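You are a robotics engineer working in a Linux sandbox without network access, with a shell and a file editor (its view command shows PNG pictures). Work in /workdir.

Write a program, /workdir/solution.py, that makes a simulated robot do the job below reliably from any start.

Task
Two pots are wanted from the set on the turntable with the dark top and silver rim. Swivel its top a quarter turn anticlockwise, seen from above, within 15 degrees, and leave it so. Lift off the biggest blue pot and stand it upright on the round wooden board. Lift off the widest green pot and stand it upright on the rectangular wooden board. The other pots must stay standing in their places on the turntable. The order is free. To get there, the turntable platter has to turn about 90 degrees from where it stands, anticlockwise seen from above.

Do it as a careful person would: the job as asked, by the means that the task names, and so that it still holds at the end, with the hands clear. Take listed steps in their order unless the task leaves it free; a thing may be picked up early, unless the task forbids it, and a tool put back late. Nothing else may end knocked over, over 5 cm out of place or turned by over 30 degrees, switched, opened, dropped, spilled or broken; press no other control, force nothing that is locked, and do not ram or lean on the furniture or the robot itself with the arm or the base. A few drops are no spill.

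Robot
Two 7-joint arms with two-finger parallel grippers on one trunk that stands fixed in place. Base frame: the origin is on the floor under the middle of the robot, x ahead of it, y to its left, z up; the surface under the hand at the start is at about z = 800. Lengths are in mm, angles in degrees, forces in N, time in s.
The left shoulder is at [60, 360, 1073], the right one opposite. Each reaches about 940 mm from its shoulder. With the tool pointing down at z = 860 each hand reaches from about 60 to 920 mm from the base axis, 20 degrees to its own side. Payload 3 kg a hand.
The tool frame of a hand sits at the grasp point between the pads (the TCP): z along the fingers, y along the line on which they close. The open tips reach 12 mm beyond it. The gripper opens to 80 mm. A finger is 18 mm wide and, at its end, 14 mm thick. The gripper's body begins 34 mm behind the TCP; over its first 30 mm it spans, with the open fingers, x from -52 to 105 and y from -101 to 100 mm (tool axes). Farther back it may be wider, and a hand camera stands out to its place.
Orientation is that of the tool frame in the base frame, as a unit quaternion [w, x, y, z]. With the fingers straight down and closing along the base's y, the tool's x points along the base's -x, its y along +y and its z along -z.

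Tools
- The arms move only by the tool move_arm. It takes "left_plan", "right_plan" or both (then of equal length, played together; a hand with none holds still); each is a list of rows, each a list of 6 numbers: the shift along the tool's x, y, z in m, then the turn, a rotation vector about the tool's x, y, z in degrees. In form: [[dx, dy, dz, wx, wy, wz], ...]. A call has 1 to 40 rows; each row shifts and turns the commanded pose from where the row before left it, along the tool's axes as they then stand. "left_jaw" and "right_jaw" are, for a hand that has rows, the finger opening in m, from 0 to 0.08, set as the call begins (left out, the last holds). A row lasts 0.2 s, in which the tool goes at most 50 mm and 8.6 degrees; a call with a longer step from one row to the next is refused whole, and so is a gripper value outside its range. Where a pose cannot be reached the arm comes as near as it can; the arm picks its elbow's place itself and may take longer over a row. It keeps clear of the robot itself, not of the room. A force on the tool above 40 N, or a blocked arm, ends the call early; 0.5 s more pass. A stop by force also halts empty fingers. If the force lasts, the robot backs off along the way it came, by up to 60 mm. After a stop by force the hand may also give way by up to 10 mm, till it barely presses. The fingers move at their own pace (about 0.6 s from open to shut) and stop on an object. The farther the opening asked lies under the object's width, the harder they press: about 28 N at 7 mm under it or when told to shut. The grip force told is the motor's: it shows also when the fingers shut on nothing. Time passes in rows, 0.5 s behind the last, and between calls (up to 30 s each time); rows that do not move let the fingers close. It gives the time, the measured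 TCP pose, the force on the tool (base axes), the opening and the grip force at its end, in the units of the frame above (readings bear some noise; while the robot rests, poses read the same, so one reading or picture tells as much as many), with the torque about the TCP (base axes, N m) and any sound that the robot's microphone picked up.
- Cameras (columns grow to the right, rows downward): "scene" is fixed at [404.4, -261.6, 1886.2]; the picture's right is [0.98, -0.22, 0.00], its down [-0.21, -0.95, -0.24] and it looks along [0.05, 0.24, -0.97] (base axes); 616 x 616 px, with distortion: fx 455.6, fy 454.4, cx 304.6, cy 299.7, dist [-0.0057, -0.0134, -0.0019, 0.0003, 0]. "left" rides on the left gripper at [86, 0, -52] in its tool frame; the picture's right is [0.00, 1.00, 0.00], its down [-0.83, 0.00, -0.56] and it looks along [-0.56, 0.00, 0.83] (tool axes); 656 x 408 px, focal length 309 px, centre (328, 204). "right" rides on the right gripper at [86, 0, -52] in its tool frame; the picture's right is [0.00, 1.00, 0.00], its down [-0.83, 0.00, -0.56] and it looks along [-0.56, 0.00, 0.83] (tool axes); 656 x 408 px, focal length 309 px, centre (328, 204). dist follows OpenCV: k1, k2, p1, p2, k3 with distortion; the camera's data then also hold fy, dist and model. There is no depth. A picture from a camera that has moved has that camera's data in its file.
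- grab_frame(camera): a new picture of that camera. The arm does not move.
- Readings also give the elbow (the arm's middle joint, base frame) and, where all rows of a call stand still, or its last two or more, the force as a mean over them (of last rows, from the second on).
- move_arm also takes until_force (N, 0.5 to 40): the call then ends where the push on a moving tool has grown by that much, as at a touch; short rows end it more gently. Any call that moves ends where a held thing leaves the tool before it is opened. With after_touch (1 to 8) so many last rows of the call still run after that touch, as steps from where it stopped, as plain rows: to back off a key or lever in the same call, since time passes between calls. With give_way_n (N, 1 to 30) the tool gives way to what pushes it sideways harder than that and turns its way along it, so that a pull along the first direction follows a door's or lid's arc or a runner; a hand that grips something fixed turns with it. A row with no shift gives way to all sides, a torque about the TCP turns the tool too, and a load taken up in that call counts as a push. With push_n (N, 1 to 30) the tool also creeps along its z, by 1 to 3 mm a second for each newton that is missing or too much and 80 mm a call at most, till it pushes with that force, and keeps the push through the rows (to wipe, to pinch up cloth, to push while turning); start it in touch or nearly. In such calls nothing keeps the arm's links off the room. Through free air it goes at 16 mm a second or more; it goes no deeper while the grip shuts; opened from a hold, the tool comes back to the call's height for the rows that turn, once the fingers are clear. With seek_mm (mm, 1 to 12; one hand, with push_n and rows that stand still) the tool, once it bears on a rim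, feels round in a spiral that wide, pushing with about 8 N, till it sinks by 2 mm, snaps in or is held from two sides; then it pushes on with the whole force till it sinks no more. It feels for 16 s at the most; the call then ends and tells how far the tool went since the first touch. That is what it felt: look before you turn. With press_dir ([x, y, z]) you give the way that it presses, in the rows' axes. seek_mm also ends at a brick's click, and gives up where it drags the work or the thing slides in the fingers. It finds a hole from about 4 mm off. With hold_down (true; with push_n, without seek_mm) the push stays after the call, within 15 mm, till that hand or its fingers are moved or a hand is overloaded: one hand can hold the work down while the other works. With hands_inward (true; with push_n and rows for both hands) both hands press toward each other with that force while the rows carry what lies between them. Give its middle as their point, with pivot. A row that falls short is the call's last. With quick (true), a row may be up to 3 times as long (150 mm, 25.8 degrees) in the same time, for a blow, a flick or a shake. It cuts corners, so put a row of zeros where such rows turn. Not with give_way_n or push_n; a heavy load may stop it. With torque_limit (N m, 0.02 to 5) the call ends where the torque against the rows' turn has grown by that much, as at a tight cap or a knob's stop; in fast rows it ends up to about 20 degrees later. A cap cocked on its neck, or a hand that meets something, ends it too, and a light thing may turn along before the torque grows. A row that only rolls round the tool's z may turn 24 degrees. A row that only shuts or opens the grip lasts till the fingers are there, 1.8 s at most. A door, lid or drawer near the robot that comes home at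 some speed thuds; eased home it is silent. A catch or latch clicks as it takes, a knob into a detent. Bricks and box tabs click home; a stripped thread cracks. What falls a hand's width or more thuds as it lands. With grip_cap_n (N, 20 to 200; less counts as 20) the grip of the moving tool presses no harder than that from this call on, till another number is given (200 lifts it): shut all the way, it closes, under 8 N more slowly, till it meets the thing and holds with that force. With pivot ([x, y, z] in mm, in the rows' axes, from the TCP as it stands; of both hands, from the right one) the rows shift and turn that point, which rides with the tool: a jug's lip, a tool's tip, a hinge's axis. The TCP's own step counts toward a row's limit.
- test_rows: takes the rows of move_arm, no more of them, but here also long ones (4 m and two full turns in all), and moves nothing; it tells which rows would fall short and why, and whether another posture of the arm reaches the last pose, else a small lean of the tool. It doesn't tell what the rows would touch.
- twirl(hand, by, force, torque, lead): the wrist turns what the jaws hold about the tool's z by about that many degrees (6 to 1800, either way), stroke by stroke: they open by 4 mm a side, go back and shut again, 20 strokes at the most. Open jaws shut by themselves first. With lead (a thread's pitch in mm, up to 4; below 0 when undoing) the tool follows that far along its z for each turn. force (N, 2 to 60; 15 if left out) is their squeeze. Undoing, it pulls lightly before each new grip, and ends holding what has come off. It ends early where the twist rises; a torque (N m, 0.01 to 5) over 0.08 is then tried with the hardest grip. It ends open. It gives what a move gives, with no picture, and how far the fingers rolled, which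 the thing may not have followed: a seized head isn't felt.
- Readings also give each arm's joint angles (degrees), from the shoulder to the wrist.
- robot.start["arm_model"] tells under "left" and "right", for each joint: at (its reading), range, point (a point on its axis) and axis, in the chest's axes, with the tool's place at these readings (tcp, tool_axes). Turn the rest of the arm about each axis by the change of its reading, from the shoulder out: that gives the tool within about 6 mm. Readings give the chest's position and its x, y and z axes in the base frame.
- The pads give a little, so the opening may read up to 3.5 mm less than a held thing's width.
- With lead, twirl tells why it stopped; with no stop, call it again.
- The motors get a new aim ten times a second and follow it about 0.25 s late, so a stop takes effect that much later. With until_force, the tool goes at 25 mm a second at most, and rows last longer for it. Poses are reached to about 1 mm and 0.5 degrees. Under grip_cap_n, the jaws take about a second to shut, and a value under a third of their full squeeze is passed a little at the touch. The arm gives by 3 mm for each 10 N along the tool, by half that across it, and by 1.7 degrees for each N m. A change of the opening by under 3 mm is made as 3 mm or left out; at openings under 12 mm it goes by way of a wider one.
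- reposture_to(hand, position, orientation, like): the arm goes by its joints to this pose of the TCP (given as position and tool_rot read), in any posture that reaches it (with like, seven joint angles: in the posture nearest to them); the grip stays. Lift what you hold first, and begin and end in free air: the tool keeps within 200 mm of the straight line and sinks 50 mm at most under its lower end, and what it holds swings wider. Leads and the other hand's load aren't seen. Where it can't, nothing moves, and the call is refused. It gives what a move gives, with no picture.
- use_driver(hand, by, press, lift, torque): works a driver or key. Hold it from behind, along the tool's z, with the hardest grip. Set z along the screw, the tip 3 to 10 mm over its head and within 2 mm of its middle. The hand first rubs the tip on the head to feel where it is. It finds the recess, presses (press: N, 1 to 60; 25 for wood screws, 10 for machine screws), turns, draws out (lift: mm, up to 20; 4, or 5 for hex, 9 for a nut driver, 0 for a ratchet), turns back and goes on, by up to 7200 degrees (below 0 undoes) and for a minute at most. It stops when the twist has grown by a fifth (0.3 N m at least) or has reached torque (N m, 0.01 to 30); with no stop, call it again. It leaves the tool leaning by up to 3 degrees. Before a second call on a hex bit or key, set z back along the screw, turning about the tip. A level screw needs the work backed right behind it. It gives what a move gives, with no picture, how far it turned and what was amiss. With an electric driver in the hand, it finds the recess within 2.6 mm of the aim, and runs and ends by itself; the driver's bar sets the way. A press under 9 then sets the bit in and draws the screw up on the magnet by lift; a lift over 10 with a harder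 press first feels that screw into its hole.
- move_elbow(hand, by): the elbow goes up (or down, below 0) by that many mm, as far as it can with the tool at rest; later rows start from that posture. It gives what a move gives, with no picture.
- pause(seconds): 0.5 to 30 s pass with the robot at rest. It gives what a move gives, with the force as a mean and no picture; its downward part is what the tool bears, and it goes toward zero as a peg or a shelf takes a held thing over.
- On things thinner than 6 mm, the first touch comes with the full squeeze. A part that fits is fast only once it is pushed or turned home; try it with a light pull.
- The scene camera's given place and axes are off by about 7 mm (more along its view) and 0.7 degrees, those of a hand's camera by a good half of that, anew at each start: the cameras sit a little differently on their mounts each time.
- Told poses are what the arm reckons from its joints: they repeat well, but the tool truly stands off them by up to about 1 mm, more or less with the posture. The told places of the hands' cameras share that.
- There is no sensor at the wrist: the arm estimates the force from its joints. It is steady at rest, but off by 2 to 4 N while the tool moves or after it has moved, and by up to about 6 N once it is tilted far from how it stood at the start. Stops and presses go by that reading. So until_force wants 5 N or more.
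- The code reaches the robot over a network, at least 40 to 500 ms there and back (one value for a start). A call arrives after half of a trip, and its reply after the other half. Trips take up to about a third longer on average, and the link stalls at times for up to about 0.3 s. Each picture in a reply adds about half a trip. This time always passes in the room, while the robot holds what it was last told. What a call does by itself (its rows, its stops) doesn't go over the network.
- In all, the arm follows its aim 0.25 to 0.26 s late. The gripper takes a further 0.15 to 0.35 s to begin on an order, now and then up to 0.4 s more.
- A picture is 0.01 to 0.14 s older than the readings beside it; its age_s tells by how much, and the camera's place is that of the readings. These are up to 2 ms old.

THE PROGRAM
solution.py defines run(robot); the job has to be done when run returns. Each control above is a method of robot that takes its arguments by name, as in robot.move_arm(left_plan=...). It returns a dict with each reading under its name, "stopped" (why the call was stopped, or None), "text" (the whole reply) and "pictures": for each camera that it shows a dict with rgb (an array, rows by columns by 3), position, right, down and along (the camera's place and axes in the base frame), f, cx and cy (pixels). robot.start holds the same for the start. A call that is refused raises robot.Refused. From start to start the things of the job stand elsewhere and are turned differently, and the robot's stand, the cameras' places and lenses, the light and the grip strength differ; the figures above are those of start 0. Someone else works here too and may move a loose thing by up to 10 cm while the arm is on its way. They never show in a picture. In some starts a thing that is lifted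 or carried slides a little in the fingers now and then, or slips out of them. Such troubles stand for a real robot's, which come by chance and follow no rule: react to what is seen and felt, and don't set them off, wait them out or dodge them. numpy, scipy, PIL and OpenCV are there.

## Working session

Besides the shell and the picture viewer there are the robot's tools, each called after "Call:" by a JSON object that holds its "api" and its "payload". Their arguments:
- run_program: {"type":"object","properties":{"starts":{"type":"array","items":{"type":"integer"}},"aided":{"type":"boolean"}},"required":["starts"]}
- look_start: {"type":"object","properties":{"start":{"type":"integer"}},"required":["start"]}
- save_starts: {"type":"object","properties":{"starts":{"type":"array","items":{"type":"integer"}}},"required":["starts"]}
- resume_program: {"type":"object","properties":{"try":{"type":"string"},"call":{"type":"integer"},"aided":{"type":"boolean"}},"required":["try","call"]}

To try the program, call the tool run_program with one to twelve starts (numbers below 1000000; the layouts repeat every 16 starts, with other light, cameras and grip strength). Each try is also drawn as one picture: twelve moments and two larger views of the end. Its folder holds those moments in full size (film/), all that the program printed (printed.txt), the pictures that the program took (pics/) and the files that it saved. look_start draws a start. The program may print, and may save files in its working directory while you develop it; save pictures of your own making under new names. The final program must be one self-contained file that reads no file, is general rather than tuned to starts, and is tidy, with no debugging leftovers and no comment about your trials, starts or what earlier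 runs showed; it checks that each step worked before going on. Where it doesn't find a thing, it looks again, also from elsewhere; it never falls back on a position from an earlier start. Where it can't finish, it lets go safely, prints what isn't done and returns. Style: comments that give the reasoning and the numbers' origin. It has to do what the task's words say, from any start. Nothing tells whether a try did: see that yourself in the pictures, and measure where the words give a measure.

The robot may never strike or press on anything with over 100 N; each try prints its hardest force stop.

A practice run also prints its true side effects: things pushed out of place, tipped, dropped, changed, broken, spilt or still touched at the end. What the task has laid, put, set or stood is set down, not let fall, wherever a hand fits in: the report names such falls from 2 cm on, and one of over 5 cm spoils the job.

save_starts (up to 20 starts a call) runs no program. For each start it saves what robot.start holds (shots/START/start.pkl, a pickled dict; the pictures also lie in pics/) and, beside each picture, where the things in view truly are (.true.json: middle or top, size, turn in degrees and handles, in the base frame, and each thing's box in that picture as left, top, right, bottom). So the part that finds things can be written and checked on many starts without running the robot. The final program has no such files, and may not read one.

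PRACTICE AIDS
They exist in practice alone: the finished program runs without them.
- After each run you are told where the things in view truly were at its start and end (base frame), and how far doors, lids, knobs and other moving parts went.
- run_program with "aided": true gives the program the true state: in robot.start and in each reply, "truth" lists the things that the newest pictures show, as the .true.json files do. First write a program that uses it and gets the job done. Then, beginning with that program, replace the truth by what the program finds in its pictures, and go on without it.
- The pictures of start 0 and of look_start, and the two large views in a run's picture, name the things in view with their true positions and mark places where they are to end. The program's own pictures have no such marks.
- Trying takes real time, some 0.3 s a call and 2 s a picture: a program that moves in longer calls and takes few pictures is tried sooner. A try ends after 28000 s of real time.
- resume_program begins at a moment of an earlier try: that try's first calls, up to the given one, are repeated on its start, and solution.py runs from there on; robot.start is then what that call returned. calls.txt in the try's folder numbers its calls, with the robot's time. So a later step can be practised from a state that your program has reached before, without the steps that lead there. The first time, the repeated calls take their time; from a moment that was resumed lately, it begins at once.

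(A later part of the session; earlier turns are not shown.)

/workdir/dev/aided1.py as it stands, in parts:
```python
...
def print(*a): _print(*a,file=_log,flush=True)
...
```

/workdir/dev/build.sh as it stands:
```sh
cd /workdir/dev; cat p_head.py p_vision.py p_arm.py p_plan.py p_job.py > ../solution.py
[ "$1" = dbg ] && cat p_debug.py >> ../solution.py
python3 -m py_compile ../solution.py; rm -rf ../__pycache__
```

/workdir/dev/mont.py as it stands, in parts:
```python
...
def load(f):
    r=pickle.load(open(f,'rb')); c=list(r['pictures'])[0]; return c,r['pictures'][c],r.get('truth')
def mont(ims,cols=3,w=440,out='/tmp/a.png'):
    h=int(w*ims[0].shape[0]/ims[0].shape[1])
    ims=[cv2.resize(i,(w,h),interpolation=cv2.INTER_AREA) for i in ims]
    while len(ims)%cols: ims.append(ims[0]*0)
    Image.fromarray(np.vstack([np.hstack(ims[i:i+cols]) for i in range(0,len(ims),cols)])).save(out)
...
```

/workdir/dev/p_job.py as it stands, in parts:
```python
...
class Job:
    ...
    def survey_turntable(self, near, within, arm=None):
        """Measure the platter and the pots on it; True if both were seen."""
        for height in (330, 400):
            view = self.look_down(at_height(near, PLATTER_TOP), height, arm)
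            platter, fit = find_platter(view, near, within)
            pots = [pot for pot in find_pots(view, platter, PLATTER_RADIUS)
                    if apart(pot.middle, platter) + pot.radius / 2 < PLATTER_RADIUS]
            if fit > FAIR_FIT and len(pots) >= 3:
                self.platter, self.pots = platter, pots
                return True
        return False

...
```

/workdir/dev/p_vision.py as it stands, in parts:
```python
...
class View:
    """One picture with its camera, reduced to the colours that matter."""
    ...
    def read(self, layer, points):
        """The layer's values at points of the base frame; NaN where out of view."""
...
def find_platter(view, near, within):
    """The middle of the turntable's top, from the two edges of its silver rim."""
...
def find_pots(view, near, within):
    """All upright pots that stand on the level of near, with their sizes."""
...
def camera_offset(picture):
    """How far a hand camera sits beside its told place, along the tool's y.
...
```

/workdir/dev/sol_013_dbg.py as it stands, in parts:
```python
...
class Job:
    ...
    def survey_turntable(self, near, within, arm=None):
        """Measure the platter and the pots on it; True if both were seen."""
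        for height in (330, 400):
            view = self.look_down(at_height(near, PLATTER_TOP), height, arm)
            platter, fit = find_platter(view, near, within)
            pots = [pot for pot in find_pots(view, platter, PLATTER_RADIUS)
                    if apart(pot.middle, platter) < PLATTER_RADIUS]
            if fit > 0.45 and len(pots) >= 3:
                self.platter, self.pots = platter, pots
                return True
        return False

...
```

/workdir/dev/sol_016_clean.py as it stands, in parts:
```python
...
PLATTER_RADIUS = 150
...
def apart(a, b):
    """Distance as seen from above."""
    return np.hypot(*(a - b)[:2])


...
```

Call:
{"api": "run_program", "payload": {"starts": [1000,1001,1002,1003,1004,1005,1006,1007,1014,1015,1008,1009]}}

```text
start 1000: the program ran to its end; ended at 212 s after 101 calls; force stops 0; side effects: none; picture: runs/016_start1000/film.png
truly, at the start (base frame, mm): turntable platter middle [830.0, 0.0, 919.0], turned to -0.0 degrees (shut 0.0, open 90.0); large round pot middle [857.0, 104.0, 952.0], turned -98.0 degrees; wooden bat middle [324.0, -16.0, 804.0], turned 11.0 degrees; wide round pot middle [929.0, -7.0, 952.0], turned 172.0 degrees; clay board top [312.0, 305.0, 812.0], turned -18.0 degrees; drill clutch ring middle [613.0, 409.0, 958.0], turned to 320.4 degrees (shut 0.0, open 320.0); drill direction selector middle [568.0, 405.0, 932.0], slid to 4.0 (shut -4.0, open 4.0); small round pot middle [749.0, -74.0, 946.0], turned -98.0 degrees; drill chuck with its bit middle [650.0, 415.0, 958.0], turned to 0.0 degrees (shut 0.0, open 90.0); small round pot middle [768.0, -22.0, 946.0], turned -98.0 degrees; cordless drill middle [558.0, 399.0, 893.0], turned 10.0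 degrees; slant-mouthed pot middle [808.0, -69.0, 943.0], turned -98.0 degrees; wooden rib middle [530.0, 223.0, 803.0], turned -20.0 degrees; small round pot middle [814.0, 46.0, 946.0], turned -98.0 degrees; clay board middle [312.0, 305.0, 806.0], turned -16.0 degrees; cut-out clay disc middle [600.0, -310.0, 809.0], turned -90.0 degrees
truly, at the end (base frame, mm): turntable platter middle [830.0, 0.0, 919.0], turned to 91.8 degrees (shut 0.0, open 90.0); large round pot middle [324.0, -25.0, 835.0], turned -42.0 degrees; wooden bat middle [324.0, -16.0, 804.0], turned 11.0 degrees; wide round pot middle [286.0, 305.0, 839.0], turned 136.0 degrees; clay board top [312.0, 305.0, 812.0], turned -18.0 degrees; wheel speed dial middle [470.0, 622.0, 854.0], turned to 0.0 degrees (shut 0.0, open 240.0); water bowl middle [320.0, 680.0, 831.0], turned -90.0 degrees; drill clutch ring middle [613.0, 409.0, 958.0], turned to 320.4 degrees (shut 0.0, open 320.0)
truly, parts that move: turntable platter turns from 0 (shut) to 90 (open) degrees: -0 at the start, -0.2 to 91.8 on the way, 91.8 at the end; drill clutch ring turns from 0 (shut) to 320 (open) degrees: 320.4 at the start, 320.4 to 320.4 on the way, 320.4 at the end; drill direction selector slides from -4 (shut) to 4 (open) mm: 4 at the start, 4 to 4 on the way, 4 at the end; drill chuck with its bit turns from 0 (shut) to 90 (open) degrees: 0 at the start, 0 to 0 on the way, 0 at the end; wheel speed dial turns from 0 (shut) to 240 (open) degrees: 0 at the start, 0 to 0 on the way, 0 at the end; drill trigger slides from 0 (shut) to 8 (open) mm: -0 at the start, -0 to -0 on the way, -0 at the end
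The biggest blue pot stands on the round board.
The widest green pot stands on the rectangular board.
The turntable has turned by 92 degrees.

start 1001: the program ran to its end; ended at 208 s after 105 calls; force stops 0; side effects: none; picture: runs/016_start1001/film.png
truly, at the start (base frame, mm): turntable platter middle [830.0, -50.0, 919.0], turned to -0.0 degrees (shut 0.0, open 90.0); large round pot middle [857.0, 54.0, 952.0], turned -98.0 degrees; wooden bat middle [314.0, -177.0, 804.0], turned 176.0 degrees; wide round pot middle [903.0, -17.0, 952.0], turned -98.0 degrees; clay board top [311.0, 263.0, 812.0], turned -158.0 degrees; drill clutch ring middle [613.0, 359.0, 958.0], turned to 320.4 degrees (shut 0.0, open 320.0); drill chuck with its bit middle [650.0, 365.0, 958.0], turned to 0.0 degrees (shut 0.0, open 90.0); cordless drill middle [558.0, 349.0, 893.0], turned 10.0 degrees; small round pot middle [749.0, -124.0, 946.0], turned -98.0 degrees; wooden rib middle [530.0, 173.0, 803.0], turned -20.0 degrees; small round pot middle [768.0, -72.0, 946.0], turned -98.0 degrees; slant-mouthed pot middle [808.0, -119.0, 943.0], turned -98.0 degrees; clay board middle [311.0, 263.0, 806.0], turned -156.0 degrees; rolling pin middle [485.0, -390.0, 828.0], turned -90.0 degrees; cut-out clay disc middle [600.0, -360.0, 809.0], turned -90.0 degrees; scrap dish middle [600.0, -380.0, 818.0], turned -90.0 degrees
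truly, at the end (base frame, mm): turntable platter middle [830.0, -50.0, 919.0], turned to 90.5 degrees (shut 0.0, open 90.0); large round pot middle [314.0, -173.0, 835.0], turned -18.0 degrees; wooden bat middle [314.0, -177.0, 804.0], turned 176.0 degrees; wide round pot middle [316.0, 268.0, 839.0], turned 25.0 degrees; clay board top [311.0, 263.0, 812.0], turned -158.0 degrees; wheel speed dial middle [470.0, 572.0, 854.0], turned to 0.0 degrees (shut 0.0, open 240.0); water bowl middle [320.0, 630.0, 831.0], turned -90.0 degrees; wheel direction switch middle [471.0, 738.0, 850.0], slid to -0.0 (shut 0.0, open 12.0)
truly, parts that move: turntable platter turns from 0 (shut) to 90 (open) degrees: -0 at the start, -0 to 91.1 on the way, 90.5 at the end; drill clutch ring turns from 0 (shut) to 320 (open) degrees: 320.4 at the start, 320.4 to 320.4 on the way, 320.4 at the end; drill chuck with its bit turns from 0 (shut) to 90 (open) degrees: 0 at the start, 0 to 0 on the way, 0 at the end; wheel speed dial turns from 0 (shut) to 240 (open) degrees: 0 at the start, 0 to 0 on the way, 0 at the end; wheel direction switch slides from 0 (shut) to 12 (open) mm: -0 at the start, -0 to -0 on the way, -0 at the end; drill direction selector slides from -4 (shut) to 4 (open) mm: 4 at the start, 4 to 4 on the way, 4 at the end; drill trigger slides from 0 (shut) to 8 (open) mm: -0 at the start, -0 to -0 on the way, -0 at the end
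The biggest blue pot stands on the round board.
The widest green pot stands on the rectangular board.
The turntable has turned by 92 degrees.

start 1002: the program ran to its end; ended at 193 s after 104 calls; force stops 0; side effects: none; picture: runs/016_start1002/film.png
truly, at the start (base frame, mm): turntable platter middle [830.0, 0.0, 919.0], turned to -0.0 degrees (shut 0.0, open 90.0); large round pot middle [857.0, 104.0, 952.0], turned -98.0 degrees; wooden bat middle [312.0, -208.0, 804.0], turned -177.0 degrees; wide round pot middle [936.0, -16.0, 952.0], turned 117.0 degrees; clay board top [360.0, 203.0, 812.0], turned 98.0 degrees; drill clutch ring middle [613.0, 409.0, 958.0], turned to 320.4 degrees (shut 0.0, open 320.0); drill chuck with its bit middle [650.0, 415.0, 958.0], turned to 0.0 degrees (shut 0.0, open 90.0); small round pot middle [749.0, -74.0, 946.0], turned -98.0 degrees; drill direction selector middle [568.0, 405.0, 932.0], slid to 4.0 (shut -4.0, open 4.0); slant-mouthed pot middle [808.0, -69.0, 943.0], turned -98.0 degrees; small round pot middle [768.0, -22.0, 946.0], turned -98.0 degrees; cordless drill middle [558.0, 399.0, 893.0], turned 10.0 degrees; cut-out clay disc middle [600.0, -310.0, 809.0], turned -90.0 degrees; scrap dish middle [600.0, -330.0, 818.0], turned -90.0 degrees; cut-out clay disc middle [620.0, -330.0, 809.0], turned -90.0 degrees; cut-out clay disc middle [580.0, -330.0, 809.0], turned -90.0 degrees
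truly, at the end (base frame, mm): turntable platter middle [830.0, 0.0, 919.0], turned to 90.2 degrees (shut 0.0, open 90.0); large round pot middle [311.0, -209.0, 835.0], turned -47.0 degrees; wooden bat middle [312.0, -208.0, 804.0], turned -177.0 degrees; wide round pot middle [363.0, 191.0, 839.0], turned 95.0 degrees; clay board top [360.0, 203.0, 812.0], turned 98.0 degrees; wheel speed dial middle [470.0, 622.0, 854.0], turned to 0.0 degrees (shut 0.0, open 240.0); water bowl middle [320.0, 680.0, 831.0], turned -90.0 degrees
truly, parts that move: turntable platter turns from 0 (shut) to 90 (open) degrees: -0 at the start, -0 to 90.2 on the way, 90.2 at the end; drill clutch ring turns from 0 (shut) to 320 (open) degrees: 320.4 at the start, 320.4 to 320.4 on the way, 320.4 at the end; drill chuck with its bit turns from 0 (shut) to 90 (open) degrees: 0 at the start, 0 to 0 on the way, 0 at the end; drill direction selector slides from -4 (shut) to 4 (open) mm: 4 at the start, 4 to 4 on the way, 4 at the end; wheel speed dial turns from 0 (shut) to 240 (open) degrees: 0 at the start, 0 to 0 on the way, 0 at the end; drill trigger slides from 0 (shut) to 8 (open) mm: -0 at the start, -0 to -0 on the way, -0 at the end
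The biggest blue pot stands on the round board.
The widest green pot stands on the rectangular board.
The turntable has turned by 90 degrees.

start 1003: the program ran to its end; ended at 203 s after 104 calls; force stops 0; side effects: none; picture: runs/016_start1003/film.png
truly, at the start (base frame, mm): turntable platter middle [830.0, 50.0, 919.0], turned to -0.0 degrees (shut 0.0, open 90.0); large round pot middle [857.0, 154.0, 952.0], turned -98.0 degrees; wooden bat middle [312.0, -156.0, 804.0], turned -172.0 degrees; wide round pot middle [916.0, 20.0, 952.0], turned 86.0 degrees; clay board top [321.0, 166.0, 812.0], turned 100.0 degrees; drill clutch ring middle [613.0, 458.0, 958.0], turned to 320.4 degrees (shut 0.0, open 320.0); small round pot middle [749.0, -24.0, 946.0], turned -98.0 degrees; drill chuck with its bit middle [650.0, 465.0, 958.0], turned to 0.0 degrees (shut 0.0, open 90.0); drill direction selector middle [568.0, 454.0, 932.0], slid to 4.0 (shut -4.0, open 4.0); cut-out clay disc middle [600.0, -260.0, 809.0], turned -90.0 degrees; scrap dish middle [600.0, -280.0, 818.0], turned -90.0 degrees; cut-out clay disc middle [580.0, -280.0, 809.0], turned -90.0 degrees; cut-out clay disc middle [620.0, -280.0, 809.0], turned -90.0 degrees; rolling pin middle [485.0, -290.0, 828.0], turned -90.0 degrees; cut-out clay disc middle [600.0, -300.0, 809.0], turned -90.0 degrees; slant-mouthed pot middle [808.0, -19.0, 943.0], turned -98.0 degrees
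truly, at the end (base frame, mm): turntable platter middle [830.0, 50.0, 919.0], turned to 95.8 degrees (shut 0.0, open 90.0); large round pot middle [315.0, -157.0, 835.0], turned -45.0 degrees; wooden bat middle [312.0, -156.0, 804.0], turned -172.0 degrees; wide round pot middle [324.0, 171.0, 839.0], turned 32.0 degrees; clay board top [321.0, 166.0, 812.0], turned 100.0 degrees; water spray bottle trigger middle [429.0, -901.0, 980.0], turned to -0.0 degrees (shut 0.0, open 20.0); wheel speed dial middle [470.0, 672.0, 854.0], turned to 0.0 degrees (shut 0.0, open 240.0); drill clutch ring middle [613.0, 458.0, 958.0], turned to 320.4 degrees (shut 0.0, open 320.0); water bowl middle [320.0, 730.0, 831.0], turned -90.0 degrees
truly, parts that move: turntable platter turns from 0 (shut) to 90 (open) degrees: -0 at the start, -0.3 to 95.8 on the way, 95.8 at the end; drill clutch ring turns from 0 (shut) to 320 (open) degrees: 320.4 at the start, 320.4 to 320.4 on the way, 320.4 at the end; drill chuck with its bit turns from 0 (shut) to 90 (open) degrees: 0 at the start, 0 to 0 on the way, 0 at the end; drill direction selector slides from -4 (shut) to 4 (open) mm: 4 at the start, 4 to 4 on the way, 4 at the end; wheel speed dial turns from 0 (shut) to 240 (open) degrees: 0 at the start, 0 to 0 on the way, 0 at the end; drill trigger slides from 0 (shut) to 8 (open) mm: -0 at the start, -0 to -0 on the way, -0 at the end; water spray bottle trigger turns from 0 (shut) to 20 (open) degrees: -0 at the start, -0 to -0 on the way, -0 at the end
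The biggest blue pot stands on the round board.
The widest green pot stands on the rectangular board.
The turntable has turned by 96 degrees.

start 1004: the program ran to its end; ended at 218 s after 104 calls; force stops 0; side effects: none; picture: runs/016_start1004/film.png
truly, at the start (base frame, mm): turntable platter middle [830.0, 50.0, 919.0], turned to -0.0 degrees (shut 0.0, open 90.0); large round pot middle [857.0, 154.0, 952.0], turned -98.0 degrees; wooden bat middle [313.0, -102.0, 804.0], turned -9.0 degrees; wide round pot middle [931.0, -13.0, 952.0], turned -2.0 degrees; clay board top [334.0, 338.0, 812.0], turned 66.0 degrees; drill clutch ring middle [613.0, 458.0, 958.0], turned to 320.4 degrees (shut 0.0, open 320.0); drill chuck with its bit middle [650.0, 465.0, 958.0], turned to 0.0 degrees (shut 0.0, open 90.0); cordless drill middle [558.0, 449.0, 893.0], turned 10.0 degrees; small round pot middle [749.0, -24.0, 946.0], turned -98.0 degrees; rolling pin middle [485.0, -290.0, 828.0], turned -90.0 degrees; cut-out clay disc middle [600.0, -260.0, 809.0], turned -90.0 degrees; cut-out clay disc middle [580.0, -280.0, 809.0], turned -90.0 degrees; scrap dish middle [600.0, -280.0, 818.0], turned -90.0 degrees; cut-out clay disc middle [620.0, -280.0, 809.0], turned -90.0 degrees; cut-out clay disc middle [600.0, -300.0, 809.0], turned -90.0 degrees; small round pot middle [768.0, 27.0, 946.0], turned -98.0 degrees
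truly, at the end (base frame, mm): turntable platter middle [830.0, 50.0, 919.0], turned to 88.8 degrees (shut 0.0, open 90.0); large round pot middle [318.0, -112.0, 835.0], turned -40.0 degrees; wooden bat middle [313.0, -102.0, 804.0], turned -9.0 degrees; wide round pot middle [308.0, 326.0, 839.0], turned -44.0 degrees; clay board top [334.0, 338.0, 812.0], turned 66.0 degrees; water spray bottle trigger middle [429.0, -901.0, 980.0], turned to -0.0 degrees (shut 0.0, open 20.0); wheel speed dial middle [470.0, 672.0, 854.0], turned to 0.0 degrees (shut 0.0, open 240.0); drill clutch ring middle [613.0, 458.0, 958.0], turned to 320.4 degrees (shut 0.0, open 320.0); water bowl middle [320.0, 730.0, 831.0], turned -90.0 degrees
truly, parts that move: turntable platter turns from 0 (shut) to 90 (open) degrees: -0 at the start, -0 to 88.8 on the way, 88.8 at the end; drill clutch ring turns from 0 (shut) to 320 (open) degrees: 320.4 at the start, 320.4 to 320.4 on the way, 320.4 at the end; drill chuck with its bit turns from 0 (shut) to 90 (open) degrees: 0 at the start, 0 to 0 on the way, 0 at the end; wheel speed dial turns from 0 (shut) to 240 (open) degrees: 0 at the start, 0 to 0 on the way, 0 at the end; drill direction selector slides from -4 (shut) to 4 (open) mm: 4 at the start, 4 to 4 on the way, 4 at the end; drill trigger slides from 0 (shut) to 8 (open) mm: -0 at the start, -0 to -0 on the way, -0 at the end; water spray bottle trigger turns from 0 (shut) to 20 (open) degrees: -0 at the start, -0 to -0 on the way, -0 at the end
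The biggest blue pot stands on the round board.
The widest green pot stands on the rectangular board.
The turntable has turned by 88 degrees.

start 1005: the program ran to its end; ended at 197 s after 105 calls; force stops 0; side effects: none; picture: runs/016_start1005/film.png
truly, at the start (base frame, mm): turntable platter middle [830.0, -100.0, 919.0], turned to -0.0 degrees (shut 0.0, open 90.0); large round pot middle [857.0, 4.0, 952.0], turned -98.0 degrees; wooden bat middle [313.0, -138.0, 804.0], turned 93.0 degrees; wide round pot middle [934.0, -150.0, 952.0], turned 168.0 degrees; clay board top [313.0, 207.0, 812.0], turned -48.0 degrees; drill clutch ring middle [613.0, 308.0, 958.0], turned to 320.4 degrees (shut 0.0, open 320.0); small round pot middle [749.0, -174.0, 946.0], turned -98.0 degrees; drill chuck with its bit middle [650.0, 315.0, 958.0], turned to 0.0 degrees (shut 0.0, open 90.0); small round pot middle [768.0, -123.0, 946.0], turned -98.0 degrees; slant-mouthed pot middle [808.0, -169.0, 943.0], turned -98.0 degrees; cordless drill middle [558.0, 299.0, 893.0], turned 10.0 degrees; cut-out clay disc middle [600.0, -410.0, 809.0], turned -90.0 degrees; scrap dish middle [600.0, -430.0, 818.0], turned -90.0 degrees; cut-out clay disc middle [580.0, -430.0, 809.0], turned -90.0 degrees; cut-out clay disc middle [620.0, -430.0, 809.0], turned -90.0 degrees; rolling pin middle [485.0, -440.0, 828.0], turned -90.0 degrees
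truly, at the end (base frame, mm): turntable platter middle [830.0, -100.0, 919.0], turned to 93.9 degrees (shut 0.0, open 90.0); large round pot middle [314.0, -145.0, 835.0], turned -43.0 degrees; wooden bat middle [313.0, -138.0, 804.0], turned 93.0 degrees; wide round pot middle [312.0, 205.0, 839.0], turned -62.0 degrees; clay board top [313.0, 207.0, 812.0], turned -48.0 degrees; wheel speed dial middle [470.0, 522.0, 854.0], turned to 0.0 degrees (shut 0.0, open 240.0)
truly, parts that move: turntable platter turns from 0 (shut) to 90 (open) degrees: -0 at the start, -0.1 to 93.9 on the way, 93.9 at the end; drill clutch ring turns from 0 (shut) to 320 (open) degrees: 320.4 at the start, 320.4 to 320.4 on the way, 320.4 at the end; drill chuck with its bit turns from 0 (shut) to 90 (open) degrees: 0 at the start, 0 to 0 on the way, 0 at the end; wheel speed dial turns from 0 (shut) to 240 (open) degrees: 0 at the start, 0 to 0 on the way, 0 at the end; wheel power switch slides from 0 (shut) to 12 (open) mm: -0 at the start, -0 to -0 on the way, -0 at the end; drill direction selector slides from -4 (shut) to 4 (open) mm: 4 at the start, 4 to 4 on the way, 4 at the end; wheel direction switch slides from 0 (shut) to 12 (open) mm: -0 at the start, -0 to -0 on the way, -0 at the end; drill trigger slides from 0 (shut) to 8 (open) mm: -0 at the start, -0 to -0 on the way, -0 at the end
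The biggest blue pot stands on the round board.
The widest green pot stands on the rectangular board.
The turntable has turned by 94 degrees.

start 1006: the program ran to its end; ended at 197 s after 102 calls; force stops 0; side effects: none; picture: runs/016_start1006/film.png
truly, at the start (base frame, mm): turntable platter middle [880.0, 0.0, 919.0], turned to -0.0 degrees (shut 0.0, open 90.0); large round pot middle [907.0, 104.0, 952.0], turned -98.0 degrees; wooden bat middle [380.0, -130.0, 804.0], turned -90.0 degrees; wide round pot middle [953.0, 33.0, 952.0], turned -98.0 degrees; clay board top [359.0, 213.0, 812.0], turned -52.0 degrees; drill clutch ring middle [663.0, 409.0, 958.0], turned to 320.4 degrees (shut 0.0, open 320.0); drill direction selector middle [618.0, 405.0, 932.0], slid to 4.0 (shut -4.0, open 4.0); rolling pin middle [535.0, -340.0, 828.0], turned -90.0 degrees; drill chuck with its bit middle [700.0, 415.0, 958.0], turned to 0.0 degrees (shut 0.0, open 90.0); scrap dish middle [650.0, -330.0, 818.0], turned -90.0 degrees; cut-out clay disc middle [630.0, -330.0, 809.0], turned -90.0 degrees; cut-out clay disc middle [650.0, -310.0, 809.0], turned -90.0 degrees; cut-out clay disc middle [650.0, -350.0, 809.0], turned -90.0 degrees; cut-out clay disc middle [670.0, -330.0, 809.0], turned -90.0 degrees; small round pot middle [799.0, -74.0, 946.0], turned -98.0 degrees; cordless drill middle [608.0, 399.0, 893.0], turned 10.0 degrees
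truly, at the end (base frame, mm): turntable platter middle [880.0, 0.0, 919.0], turned to 88.9 degrees (shut 0.0, open 90.0); large round pot middle [378.0, -127.0, 835.0], turned -85.0 degrees; wooden bat middle [380.0, -130.0, 804.0], turned -90.0 degrees; wide round pot middle [358.0, 213.0, 839.0], turned -116.0 degrees; clay board top [359.0, 213.0, 812.0], turned -52.0 degrees; water bowl middle [370.0, 680.0, 831.0], turned -90.0 degrees; wheel speed dial middle [520.0, 622.0, 854.0], turned to 0.0 degrees (shut 0.0, open 240.0)
truly, parts that move: turntable platter turns from 0 (shut) to 90 (open) degrees: -0 at the start, -0.1 to 90.2 on the way, 88.9 at the end; drill clutch ring turns from 0 (shut) to 320 (open) degrees: 320.4 at the start, 320.4 to 320.4 on the way, 320.4 at the end; drill direction selector slides from -4 (shut) to 4 (open) mm: 4 at the start, 4 to 4 on the way, 4 at the end; drill chuck with its bit turns from 0 (shut) to 90 (open) degrees: 0 at the start, 0 to 0 on the way, 0 at the end; wheel speed dial turns from 0 (shut) to 240 (open) degrees: 0 at the start, 0 to 0 on the way, 0 at the end; drill trigger slides from 0 (shut) to 8 (open) mm: -0 at the start, -0 to -0 on the way, -0 at the end
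The biggest blue pot stands on the round board.
The widest green pot stands on the rectangular board.
The turntable has turned by 90 degrees.

start 1007: the program ran to its end; ended at 220 s after 115 calls; force stops 0; side effects: none; picture: runs/016_start1007/film.png
truly, at the start (base frame, mm): turntable platter middle [930.0, -100.0, 919.0], turned to -0.0 degrees (shut 0.0, open 90.0); large round pot middle [957.0, 4.0, 952.0], turned -98.0 degrees; wooden bat middle [405.0, -362.0, 804.0], turned -7.0 degrees; wide round pot middle [1003.0, -67.0, 952.0], turned -98.0 degrees; clay board top [388.0, 219.0, 812.0], turned 80.0 degrees; drill direction selector middle [668.0, 304.0, 932.0], slid to 4.0 (shut -4.0, open 4.0); drill clutch ring middle [713.0, 308.0, 958.0], turned to 320.4 degrees (shut 0.0, open 320.0); drill chuck with its bit middle [750.0, 315.0, 958.0], turned to 0.0 degrees (shut 0.0, open 90.0); cordless drill middle [658.0, 299.0, 893.0], turned 10.0 degrees; wooden rib middle [630.0, 122.0, 803.0], turned -20.0 degrees; rolling pin middle [585.0, -440.0, 828.0], turned -90.0 degrees; clay board middle [388.0, 219.0, 806.0], turned 82.0 degrees; cut-out clay disc middle [680.0, -430.0, 809.0], turned -90.0 degrees; cut-out clay disc middle [700.0, -410.0, 809.0], turned -90.0 degrees; scrap dish middle [700.0, -430.0, 818.0], turned -90.0 degrees; small round pot middle [849.0, -174.0, 946.0], turned -98.0 degrees
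truly, at the end (base frame, mm): turntable platter middle [930.0, -100.0, 919.0], turned to 90.1 degrees (shut 0.0, open 90.0); large round pot middle [399.0, -369.0, 835.0], turned 97.0 degrees; wooden bat middle [405.0, -362.0, 804.0], turned -7.0 degrees; wide round pot middle [388.0, 214.0, 839.0], turned 32.0 degrees; clay board top [388.0, 219.0, 812.0], turned 80.0 degrees; water bowl middle [420.0, 580.0, 831.0], turned -90.0 degrees
truly, parts that move: turntable platter turns from 0 (shut) to 90 (open) degrees: -0 at the start, -0 to 105.8 on the way, 90.1 at the end; drill direction selector slides from -4 (shut) to 4 (open) mm: 4 at the start, 4 to 4 on the way, 4 at the end; drill clutch ring turns from 0 (shut) to 320 (open) degrees: 320.4 at the start, 320.4 to 320.4 on the way, 320.4 at the end; drill chuck with its bit turns from 0 (shut) to 90 (open) degrees: 0 at the start, 0 to 0 on the way, 0 at the end; wheel speed dial turns from 0 (shut) to 240 (open) degrees: 0 at the start, 0 to 0 on the way, 0 at the end; drill trigger slides from 0 (shut) to 8 (open) mm: -0 at the start, -0 to -0 on the way, -0 at the end
The biggest blue pot stands on the round board.
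The widest green pot stands on the rectangular board.
The turntable has turned by 91 degrees.

start 1014: the program ran to its end; ended at 175 s after 87 calls; force stops 0; side effects: none; picture: runs/016_start1014/film.png
truly, at the start (base frame, mm): turntable platter middle [830.0, 0.0, 919.0], turned to -0.0 degrees (shut 0.0, open 90.0); large round pot middle [917.0, 97.0, 952.0], turned -88.0 degrees; wooden bat middle [330.0, -130.0, 804.0], turned -90.0 degrees; wide round pot middle [920.0, -16.0, 952.0], turned 84.0 degrees; clay board top [321.0, 214.0, 812.0], turned 113.0 degrees; drill clutch ring middle [613.0, 409.0, 958.0], turned to 320.4 degrees (shut 0.0, open 320.0); drill chuck with its bit middle [650.0, 415.0, 958.0], turned to 0.0 degrees (shut 0.0, open 90.0); cordless drill middle [558.0, 399.0, 893.0], turned 10.0 degrees; small round pot middle [749.0, -74.0, 946.0], turned -98.0 degrees; small round pot middle [768.0, -22.0, 946.0], turned -98.0 degrees; slant-mouthed pot middle [808.0, -69.0, 943.0], turned -98.0 degrees; wooden rib middle [530.0, 223.0, 803.0], turned -20.0 degrees; cut-out clay disc middle [600.0, -310.0, 809.0], turned -90.0 degrees; scrap dish middle [600.0, -330.0, 818.0], turned -90.0 degrees; cut-out clay disc middle [580.0, -330.0, 809.0], turned -90.0 degrees; cut-out clay disc middle [620.0, -330.0, 809.0], turned -90.0 degrees
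truly, at the end (base frame, mm): turntable platter middle [830.0, 0.0, 919.0], turned to 90.2 degrees (shut 0.0, open 90.0); large round pot middle [732.0, 87.0, 952.0], turned 2.0 degrees; wooden bat middle [330.0, -130.0, 804.0], turned -90.0 degrees; wide round pot middle [320.0, 209.0, 839.0], turned 35.0 degrees; clay board top [321.0, 214.0, 812.0], turned 114.0 degrees; wheel speed dial middle [470.0, 622.0, 854.0], turned to 0.0 degrees (shut 0.0, open 240.0); water bowl middle [320.0, 680.0, 831.0], turned -90.0 degrees
truly, parts that move: turntable platter turns from 0 (shut) to 90 (open) degrees: -0 at the start, -0 to 91.2 on the way, 90.2 at the end; drill clutch ring turns from 0 (shut) to 320 (open) degrees: 320.4 at the start, 320.4 to 320.4 on the way, 320.4 at the end; drill chuck with its bit turns from 0 (shut) to 90 (open) degrees: 0 at the start, 0 to 0 on the way, 0 at the end; wheel speed dial turns from 0 (shut) to 240 (open) degrees: 0 at the start, 0 to 0 on the way, 0 at the end; drill direction selector slides from -4 (shut) to 4 (open) mm: 4 at the start, 4 to 4 on the way, 4 at the end; drill trigger slides from 0 (shut) to 8 (open) mm: -0 at the start, -0 to -0 on the way, -0 at the end
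Not done: the biggest blue pot was not found standing anywhere.
The widest green pot stands on the rectangular board.
The turntable has turned by 90 degrees.

start 1015: the program ran to its end; ended at 222 s after 101 calls; force stops 0; side effects: none; picture: runs/016_start1015/film.png
truly, at the start (base frame, mm): turntable platter middle [880.0, 50.0, 919.0], turned to -0.0 degrees (shut 0.0, open 90.0); large round pot middle [907.0, 154.0, 952.0], turned -98.0 degrees; wooden bat middle [364.0, 41.0, 804.0], turned 109.0 degrees; wide round pot middle [953.0, 83.0, 952.0], turned -98.0 degrees; clay board top [378.0, 433.0, 812.0], turned 170.0 degrees; small round pot middle [799.0, -24.0, 946.0], turned -98.0 degrees; drill clutch ring middle [663.0, 458.0, 958.0], turned to 320.4 degrees (shut 0.0, open 320.0); small round pot middle [818.0, 27.0, 946.0], turned -98.0 degrees; cordless drill middle [608.0, 449.0, 893.0], turned 10.0 degrees; slant-mouthed pot middle [858.0, -19.0, 943.0], turned -98.0 degrees; cut-out clay disc middle [650.0, -260.0, 809.0], turned -90.0 degrees; clay board middle [378.0, 433.0, 806.0], turned 172.0 degrees; rolling pin middle [535.0, -290.0, 828.0], turned -90.0 degrees; scrap dish middle [650.0, -280.0, 818.0], turned -90.0 degrees; cut-out clay disc middle [630.0, -280.0, 809.0], turned -90.0 degrees; wooden rib middle [580.0, 272.0, 803.0], turned -20.0 degrees
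truly, at the end (base frame, mm): turntable platter middle [880.0, 50.0, 919.0], turned to 90.2 degrees (shut 0.0, open 90.0); large round pot middle [365.0, 40.0, 835.0], turned -12.0 degrees; wooden bat middle [364.0, 41.0, 804.0], turned 109.0 degrees; wide round pot middle [371.0, 428.0, 839.0], turned -146.0 degrees; clay board top [378.0, 433.0, 812.0], turned 170.0 degrees; water spray bottle trigger middle [479.0, -901.0, 980.0], turned to -0.0 degrees (shut 0.0, open 20.0); wheel speed dial middle [520.0, 672.0, 854.0], turned to 0.0 degrees (shut 0.0, open 240.0); water bowl middle [370.0, 730.0, 831.0], turned -90.0 degrees
truly, parts that move: turntable platter turns from 0 (shut) to 90 (open) degrees: -0 at the start, -0 to 91.9 on the way, 90.2 at the end; drill clutch ring turns from 0 (shut) to 320 (open) degrees: 320.4 at the start, 320.4 to 320.4 on the way, 320.4 at the end; wheel speed dial turns from 0 (shut) to 240 (open) degrees: 0 at the start, 0 to 0 on the way, 0 at the end; drill chuck with its bit turns from 0 (shut) to 90 (open) degrees: 0 at the start, 0 to 0 on the way, 0 at the end; wheel head turns from 0 (shut) to 90 (open) degrees: -0 at the start, -0 to -0 on the way, -0 at the end; drill direction selector slides from -4 (shut) to 4 (open) mm: 4 at the start, 4 to 4 on the way, 4 at the end; water spray bottle trigger turns from 0 (shut) to 20 (open) degrees: -0 at the start, -0 to -0 on the way, -0 at the end
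The biggest blue pot stands on the round board.
The widest green pot stands on the rectangular board.
The turntable has turned by 90 degrees.

start 1008: the program ran to its end; ended at 194 s after 102 calls; force stops 0; side effects: none; picture: runs/016_start1008/film.png
truly, at the start (base frame, mm): turntable platter middle [880.0, 0.0, 919.0], turned to -0.0 degrees (shut 0.0, open 90.0); large round pot middle [907.0, 104.0, 952.0], turned -98.0 degrees; wooden bat middle [352.0, -175.0, 804.0], turned 102.0 degrees; wide round pot middle [953.0, 33.0, 952.0], turned -98.0 degrees; clay board top [349.0, 169.0, 812.0], turned -106.0 degrees; drill clutch ring middle [663.0, 409.0, 958.0], turned to 320.4 degrees (shut 0.0, open 320.0); drill direction selector middle [618.0, 405.0, 932.0], slid to 4.0 (shut -4.0, open 4.0); drill chuck with its bit middle [700.0, 415.0, 958.0], turned to 0.0 degrees (shut 0.0, open 90.0); cordless drill middle [608.0, 399.0, 893.0], turned 10.0 degrees; rolling pin middle [535.0, -340.0, 828.0], turned -90.0 degrees; small round pot middle [799.0, -74.0, 946.0], turned -98.0 degrees; wooden rib middle [580.0, 223.0, 803.0], turned -20.0 degrees; cut-out clay disc middle [650.0, -310.0, 809.0], turned -90.0 degrees; cut-out clay disc middle [630.0, -330.0, 809.0], turned -90.0 degrees; scrap dish middle [650.0, -330.0, 818.0], turned -90.0 degrees; small round pot middle [818.0, -22.0, 946.0], turned -98.0 degrees
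truly, at the end (base frame, mm): turntable platter middle [880.0, 0.0, 919.0], turned to 88.6 degrees (shut 0.0, open 90.0); large round pot middle [347.0, -170.0, 835.0], turned -95.0 degrees; wooden bat middle [352.0, -175.0, 804.0], turned 102.0 degrees; wide round pot middle [352.0, 174.0, 839.0], turned -103.0 degrees; clay board top [349.0, 169.0, 812.0], turned -106.0 degrees; water bowl middle [370.0, 680.0, 831.0], turned -90.0 degrees; wheel speed dial middle [520.0, 622.0, 854.0], turned to 0.0 degrees (shut 0.0, open 240.0)
truly, parts that move: turntable platter turns from 0 (shut) to 90 (open) degrees: -0 at the start, -0 to 91.1 on the way, 88.6 at the end; drill clutch ring turns from 0 (shut) to 320 (open) degrees: 320.4 at the start, 320.4 to 320.4 on the way, 320.4 at the end; drill direction selector slides from -4 (shut) to 4 (open) mm: 4 at the start, 4 to 4 on the way, 4 at the end; drill chuck with its bit turns from 0 (shut) to 90 (open) degrees: 0 at the start, 0 to 0 on the way, 0 at the end; wheel speed dial turns from 0 (shut) to 240 (open) degrees: 0 at the start, 0 to 0 on the way, 0 at the end; drill trigger slides from 0 (shut) to 8 (open) mm: -0 at the start, -0 to -0 on the way, -0 at the end
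The biggest blue pot stands on the round board.
The widest green pot stands on the rectangular board.
The turntable has turned by 90 degrees.

start 1009: the program ran to its end; ended at 226 s after 106 calls; force stops 0; side effects: none; picture: runs/016_start1009/film.png
truly, at the start (base frame, mm): turntable platter middle [830.0, -50.0, 919.0], turned to -0.0 degrees (shut 0.0, open 90.0); large round pot middle [857.0, 54.0, 952.0], turned -98.0 degrees; wooden bat middle [299.0, -235.0, 804.0], turned 90.0 degrees; wide round pot middle [903.0, -17.0, 952.0], turned -98.0 degrees; clay board top [268.0, 222.0, 812.0], turned 88.0 degrees; small round pot middle [749.0, -124.0, 946.0], turned -98.0 degrees; drill clutch ring middle [613.0, 359.0, 958.0], turned to 320.4 degrees (shut 0.0, open 320.0); drill chuck with its bit middle [650.0, 365.0, 958.0], turned to 0.0 degrees (shut 0.0, open 90.0); small round pot middle [768.0, -72.0, 946.0], turned -98.0 degrees; slant-mouthed pot middle [808.0, -119.0, 943.0], turned -98.0 degrees; cordless drill middle [558.0, 349.0, 893.0], turned 10.0 degrees; cut-out clay disc middle [600.0, -360.0, 809.0], turned -90.0 degrees; scrap dish middle [600.0, -380.0, 818.0], turned -90.0 degrees; wooden rib middle [530.0, 173.0, 803.0], turned -20.0 degrees; cut-out clay disc middle [620.0, -380.0, 809.0], turned -90.0 degrees; small round pot middle [814.0, -4.0, 946.0], turned -98.0 degrees
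truly, at the end (base frame, mm): turntable platter middle [830.0, -50.0, 919.0], turned to 94.1 degrees (shut 0.0, open 90.0); large round pot middle [302.0, -235.0, 835.0], turned -20.0 degrees; wooden bat middle [299.0, -235.0, 804.0], turned 90.0 degrees; wide round pot middle [270.0, 219.0, 839.0], turned 24.0 degrees; clay board top [268.0, 222.0, 812.0], turned 88.0 degrees; wheel speed dial middle [470.0, 572.0, 854.0], turned to 0.0 degrees (shut 0.0, open 240.0); water bowl middle [320.0, 630.0, 831.0], turned -90.0 degrees; wheel direction switch middle [471.0, 738.0, 850.0], slid to -0.0 (shut 0.0, open 12.0)
truly, parts that move: turntable platter turns from 0 (shut) to 90 (open) degrees: -0 at the start, -0 to 94.1 on the way, 94.1 at the end; drill clutch ring turns from 0 (shut) to 320 (open) degrees: 320.4 at the start, 320.4 to 320.4 on the way, 320.4 at the end; drill chuck with its bit turns from 0 (shut) to 90 (open) degrees: 0 at the start, 0 to 0 on the way, 0 at the end; wheel speed dial turns from 0 (shut) to 240 (open) degrees: 0 at the start, 0 to 0 on the way, 0 at the end; wheel direction switch slides from 0 (shut) to 12 (open) mm: -0 at the start, -0 to -0 on the way, -0 at the end; drill direction selector slides from -4 (shut) to 4 (open) mm: 4 at the start, 4 to 4 on the way, 4 at the end; drill trigger slides from 0 (shut) to 8 (open) mm: -0 at the start, -0 to -0 on the way, -0 at the end
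The biggest blue pot stands on the round board.
The widest green pot stands on the rectangular board.
The turntable has turned by 96 degrees.
```

```bash
cd /workdir; ls runs/016_start1014 runs/016_start1014/pics | head -70; cat runs/016_start1014/calls.txt | head -40 | cut -c1-150; cat dev/mont.py; cat dev/e3.py | head -40
```

```text
runs/016_start1014:
calls.txt
film
film.png
pics
printed.txt
solution.py

runs/016_start1014/pics:
000_left.json
000_left.png
000_right.json
000_right.png
000_scene.json
000_scene.png
003_scene.json
003_scene.png
004_scene.json
004_scene.png
007_left.json
007_left.png
011_left.json
011_left.png
023_left.json
023_left.png
026_scene.json
026_scene.png
028_right.json
028_right.png
032_left.json
032_left.png
036_right.json
036_right.png
039_scene.json
039_scene.png
041_left.json
041_left.png
044_left.json
044_left.png
048_right.json
048_right.png
052_left.json
052_left.png
056_right.json
056_right.png
058_scene.json
058_scene.png
060_right.json
060_right.png
065_left.json
065_left.png
067_left.json
067_left.png
086_left.json
086_left.png
095_left.json
095_left.png
101_left.json
101_left.png
103_left.json
103_left.png
105_left.json
105_left.png
1 2.2 s reposture_to
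2 4.6 s reposture_to
3 4.7 s grab_frame
4 4.9 s grab_frame
5 9.9 s reposture_to
6 10.0 s grab_frame
7 14.5 s reposture_to
8 15.9 s move_arm
9 16.0 s grab_frame
10 19.1 s move_arm
11 21.6 s move_arm
12 23.0 s move_arm
13 29.8 s move_arm
14 30.8 s move_arm
15 32.9 s move_arm
16 39.3 s reposture_to
17 40.9 s move_arm
18 41.0 s grab_frame
19 45.2 s reposture_to
20 45.3 s grab_frame
21 49.3 s reposture_to
22 49.4 s grab_frame
23 53.7 s reposture_to
24 57.7 s reposture_to
25 57.8 s grab_frame
26 62.1 s reposture_to
27 66.0 s reposture_to
28 66.1 s grab_frame
29 70.4 s reposture_to
30 70.5 s grab_frame
31 75.0 s reposture_to
32 75.1 s grab_frame
33 77.6 s reposture_to
34 77.6 s grab_frame
35 81.8 s reposture_to
36 85.9 s reposture_to
37 86.0 s grab_frame
38 90.2 s reposture_to
39 94.2 s reposture_to
40 94.2 s grab_frame
import pickle,sys,glob,numpy as np,cv2
from PIL import Image
def load(f):
    r=pickle.load(open(f,'rb')); c=list(r['pictures'])[0]; return c,r['pictures'][c],r.get('truth')
def mont(ims,cols=3,w=440,out='/tmp/a.png'):
    h=int(w*ims[0].shape[0]/ims[0].shape[1])
    ims=[cv2.resize(i,(w,h),interpolation=cv2.INTER_AREA) for i in ims]
    while len(ims)%cols: ims.append(ims[0]*0)
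    Image.fromarray(np.vstack([np.hstack(ims[i:i+cols]) for i in range(0,len(ims),cols)])).save(out)
if __name__=='__main__':
    mont([(lambda c,p,t:p['rgb'] if c=='scene' else p['rgb'][::-1,::-1])(*load(f)) for a in sys.argv[1:] for f in sorted(glob.glob(a))])
# overhead survey stats from real-program runs
import sys,glob,re,pickle,numpy as np
exec(open('/workdir/dev/p_head.py').read()+open('/workdir/dev/p_vision.py').read())
np.set_printoptions(precision=0,suppress=True)
def pics(pat,tag):
    for d in sorted(glob.glob('/workdir/runs/'+pat)):
        try: log=open(d+'/log.txt').read()
        except: continue
        for m in re.finditer(r'^(\d+) PIC (\w+) (\S+)',log,re.M):
            if tag in m.group(3):
                r=pickle.load(open('%s/%03d_%s.pkl'%(d,int(m.group(1)),m.group(2)),'rb'))
                yield d.split('/')[-1],int(m.group(1)),m.group(2),r['pictures'][m.group(2)],r.get('truth')
def hv(p):
    p=dict(p); p['position']=p['position']+camera_offset(p)*np.array(p['right']); return View(p,True)
if __name__=='__main__':
  for d,n,c,p,t in pics(sys.argv[1],'survey'):
    v=hv(p); T={x['name']:np.array(x['centre']) for x in t if 'centre' in x}
    tp=T['turntable platter']; pl,fit=find_platter(v,tp+[10,-10,0],40)
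    pots=[q for q in find_pots(v,pl,150) if apart(q.middle,pl)<150]
    tr=[np.array(x['centre']) for x in t if 'pot' in x['name'] and apart(np.array(x['centre']),tp)<150 and x['centre'][2]<970]
    e=np.mean([min((q.middle-x for x in tr),key=lambda e:np.hypot(*e[:2]))[:2] for q in pots],0)
    print(d,n,c[0],'pl',(pl-tp)[:2]-e,'%.2f'%fit,'cam',e,len(pots),len(tr),' '.join('%s%.0f:%.2f'%(q.colour[0],q.radius,q.fit) for q in pots if q.colour=='blue'))
```

```bash
cd /workdir; cat runs/016_start1014/pics/028_right.json; cat > dev/e4.py <<'E'
import sys,glob,json,numpy as np
from PIL import Image
exec(open('/workdir/dev/p_head.py').read()+open('/workdir/dev/p_vision.py').read())
np.set_printoptions(precision=0,suppress=True)
def lp(f):
    j=json.load(open(f[:-4]+'.json')); j['rgb']=np.array(Image.open(f).convert('RGB')); return j
def hv(p):
    p=dict(p); p['position']=np.array(p['position'])+camera_offset(p)*np.array(p['right']); return View(p,True)
E
python3 - <<'E'
exec(open('/workdir/dev/e4.py').read())
import sys; sys.path.insert(0,'/workdir/dev')
from mont import mont
ims=[]
for n in '007_left 023_left 028_right 032_left'.split():
    p=lp('/workdir/runs/016_start1014/pics/%s.png'%n); ims.append(p['rgb'])
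    try:
        v=hv(p); pl,fit=find_platter(v,np.array([830.,0,925]),40)
        print(n,pl,fit,[(q.colour,q.radius,q.middle,round(q.fit,2)) for q in find_pots(v,pl,150)])
    except Exception as e: print(e)
mont(ims,2,656)
E
```

```text
{"position": [756.0, -37.4, 1255.2], "right": [0.4206, -0.9073, -0.0003], "down": [-0.8809, -0.4082, -0.2395], "along": [0.2172, 0.101, -0.9709], "f": 308.9, "cx": 328.0, "cy": 204.0, "age_s": 0.04}007_left [830.  -2. 925.] 0.7404008 [('green', 31, array([812.,  44., 947.]), np.float32(1.0)), ('green', 48.5, array([919., -18., 952.]), np.float32(0.97)), ('green', 25, array([806., -68., 943.]), np.float32(0.91)), ('blue', 25, array([747., -77., 943.]), np.float32(0.82)), ('blue', 38, array([918.,  96., 952.]), np.float32(0.82)), ('blue', 28, array([765., -23., 945.]), np.float32(0.78))]
023_left [830.  -3. 925.] 0.7737558 [('green', 31, array([782., -17., 947.]), np.float32(1.0)), ('green', 48.5, array([846.,  89., 952.]), np.float32(0.98)), ('blue', 38, array([732.,  86., 952.]), np.float32(0.87)), ('green', 25, array([895., -21., 943.]), np.float32(0.85)), ('blue', 28, array([901., -79., 945.]), np.float32(0.79)), ('blue', 28, array([851., -63., 945.]), np.float32(0.71))]
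028_right [833.  -1. 925.] 0.75296664 [('green', 31, array([784., -17., 947.]), np.float32(1.0)), ('green', 48.5, array([848.,  89., 952.]), np.float32(0.94)), ('green', 25, array([898., -22., 943.]), np.float32(0.86)), ('blue', 38, array([733.,  87., 952.]), np.float32(0.85)), ('blue', 28, array([904., -80., 945.]), np.float32(0.8)), ('blue', 28, array([854., -64., 945.]), np.float32(0.79))]
032_left [830.  -2. 925.] 0.77546275 [('green', 31, array([783., -17., 947.]), np.float32(1.0)), ('green', 48.5, array([846.,  90., 952.]), np.float32(0.98)), ('green', 25, array([895., -21., 943.]), np.float32(0.88)), ('blue', 38, array([732.,  87., 952.]), np.float32(0.87)), ('blue', 28, array([901., -79., 945.]), np.float32(0.76)), ('blue', 28, array([852., -63., 945.]), np.float32(0.7))]
```

View /tmp/a.png

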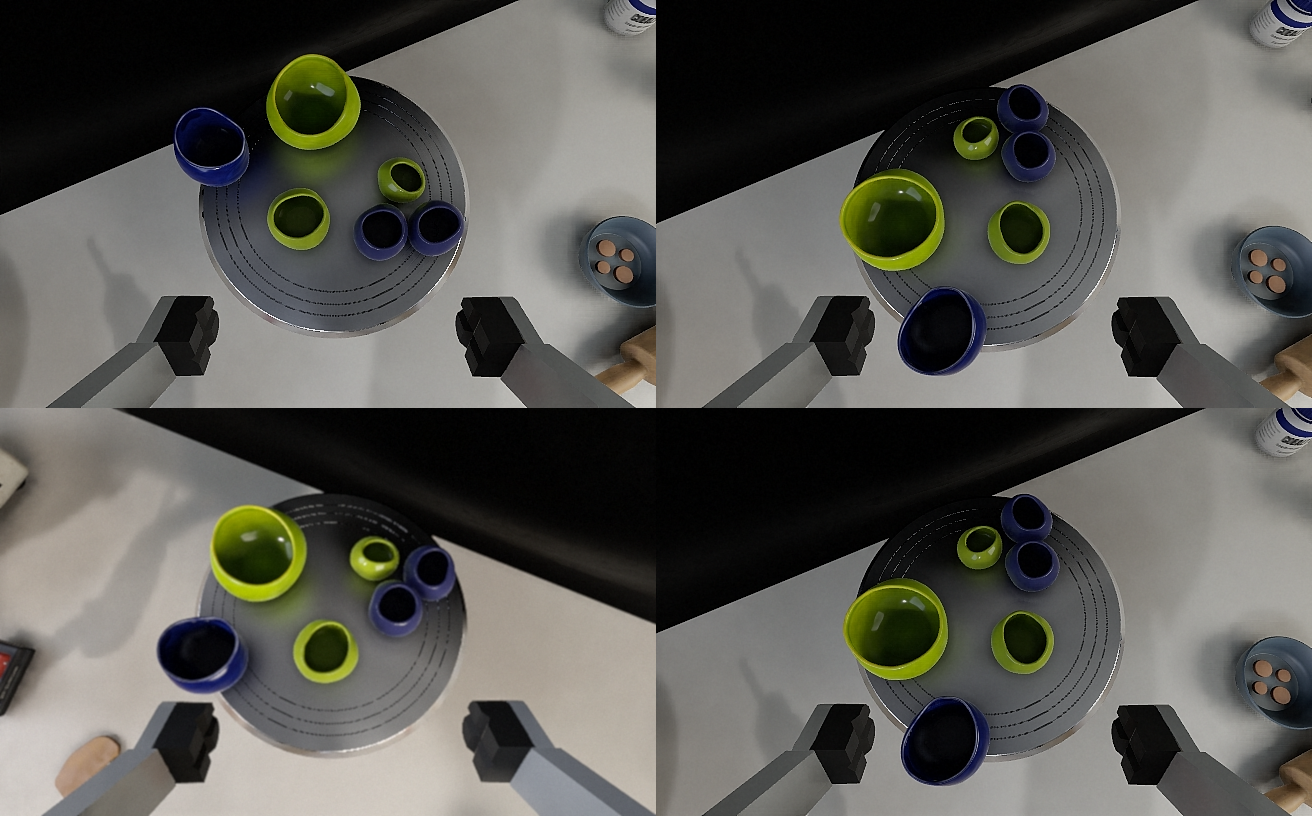

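```bash
cd /workdir; python3 - <<'E'
j=open('dev/p_job.py').read()
j=j.replace("if apart(pot.middle, platter) + pot.radius / 2 < PLATTER_RADIUS]","if apart(pot.middle, platter) < PLATTER_RADIUS]")
open('dev/p_job.py','w').write(j)
E
bash dev/build.sh dbg
```

```text
(no output)
```

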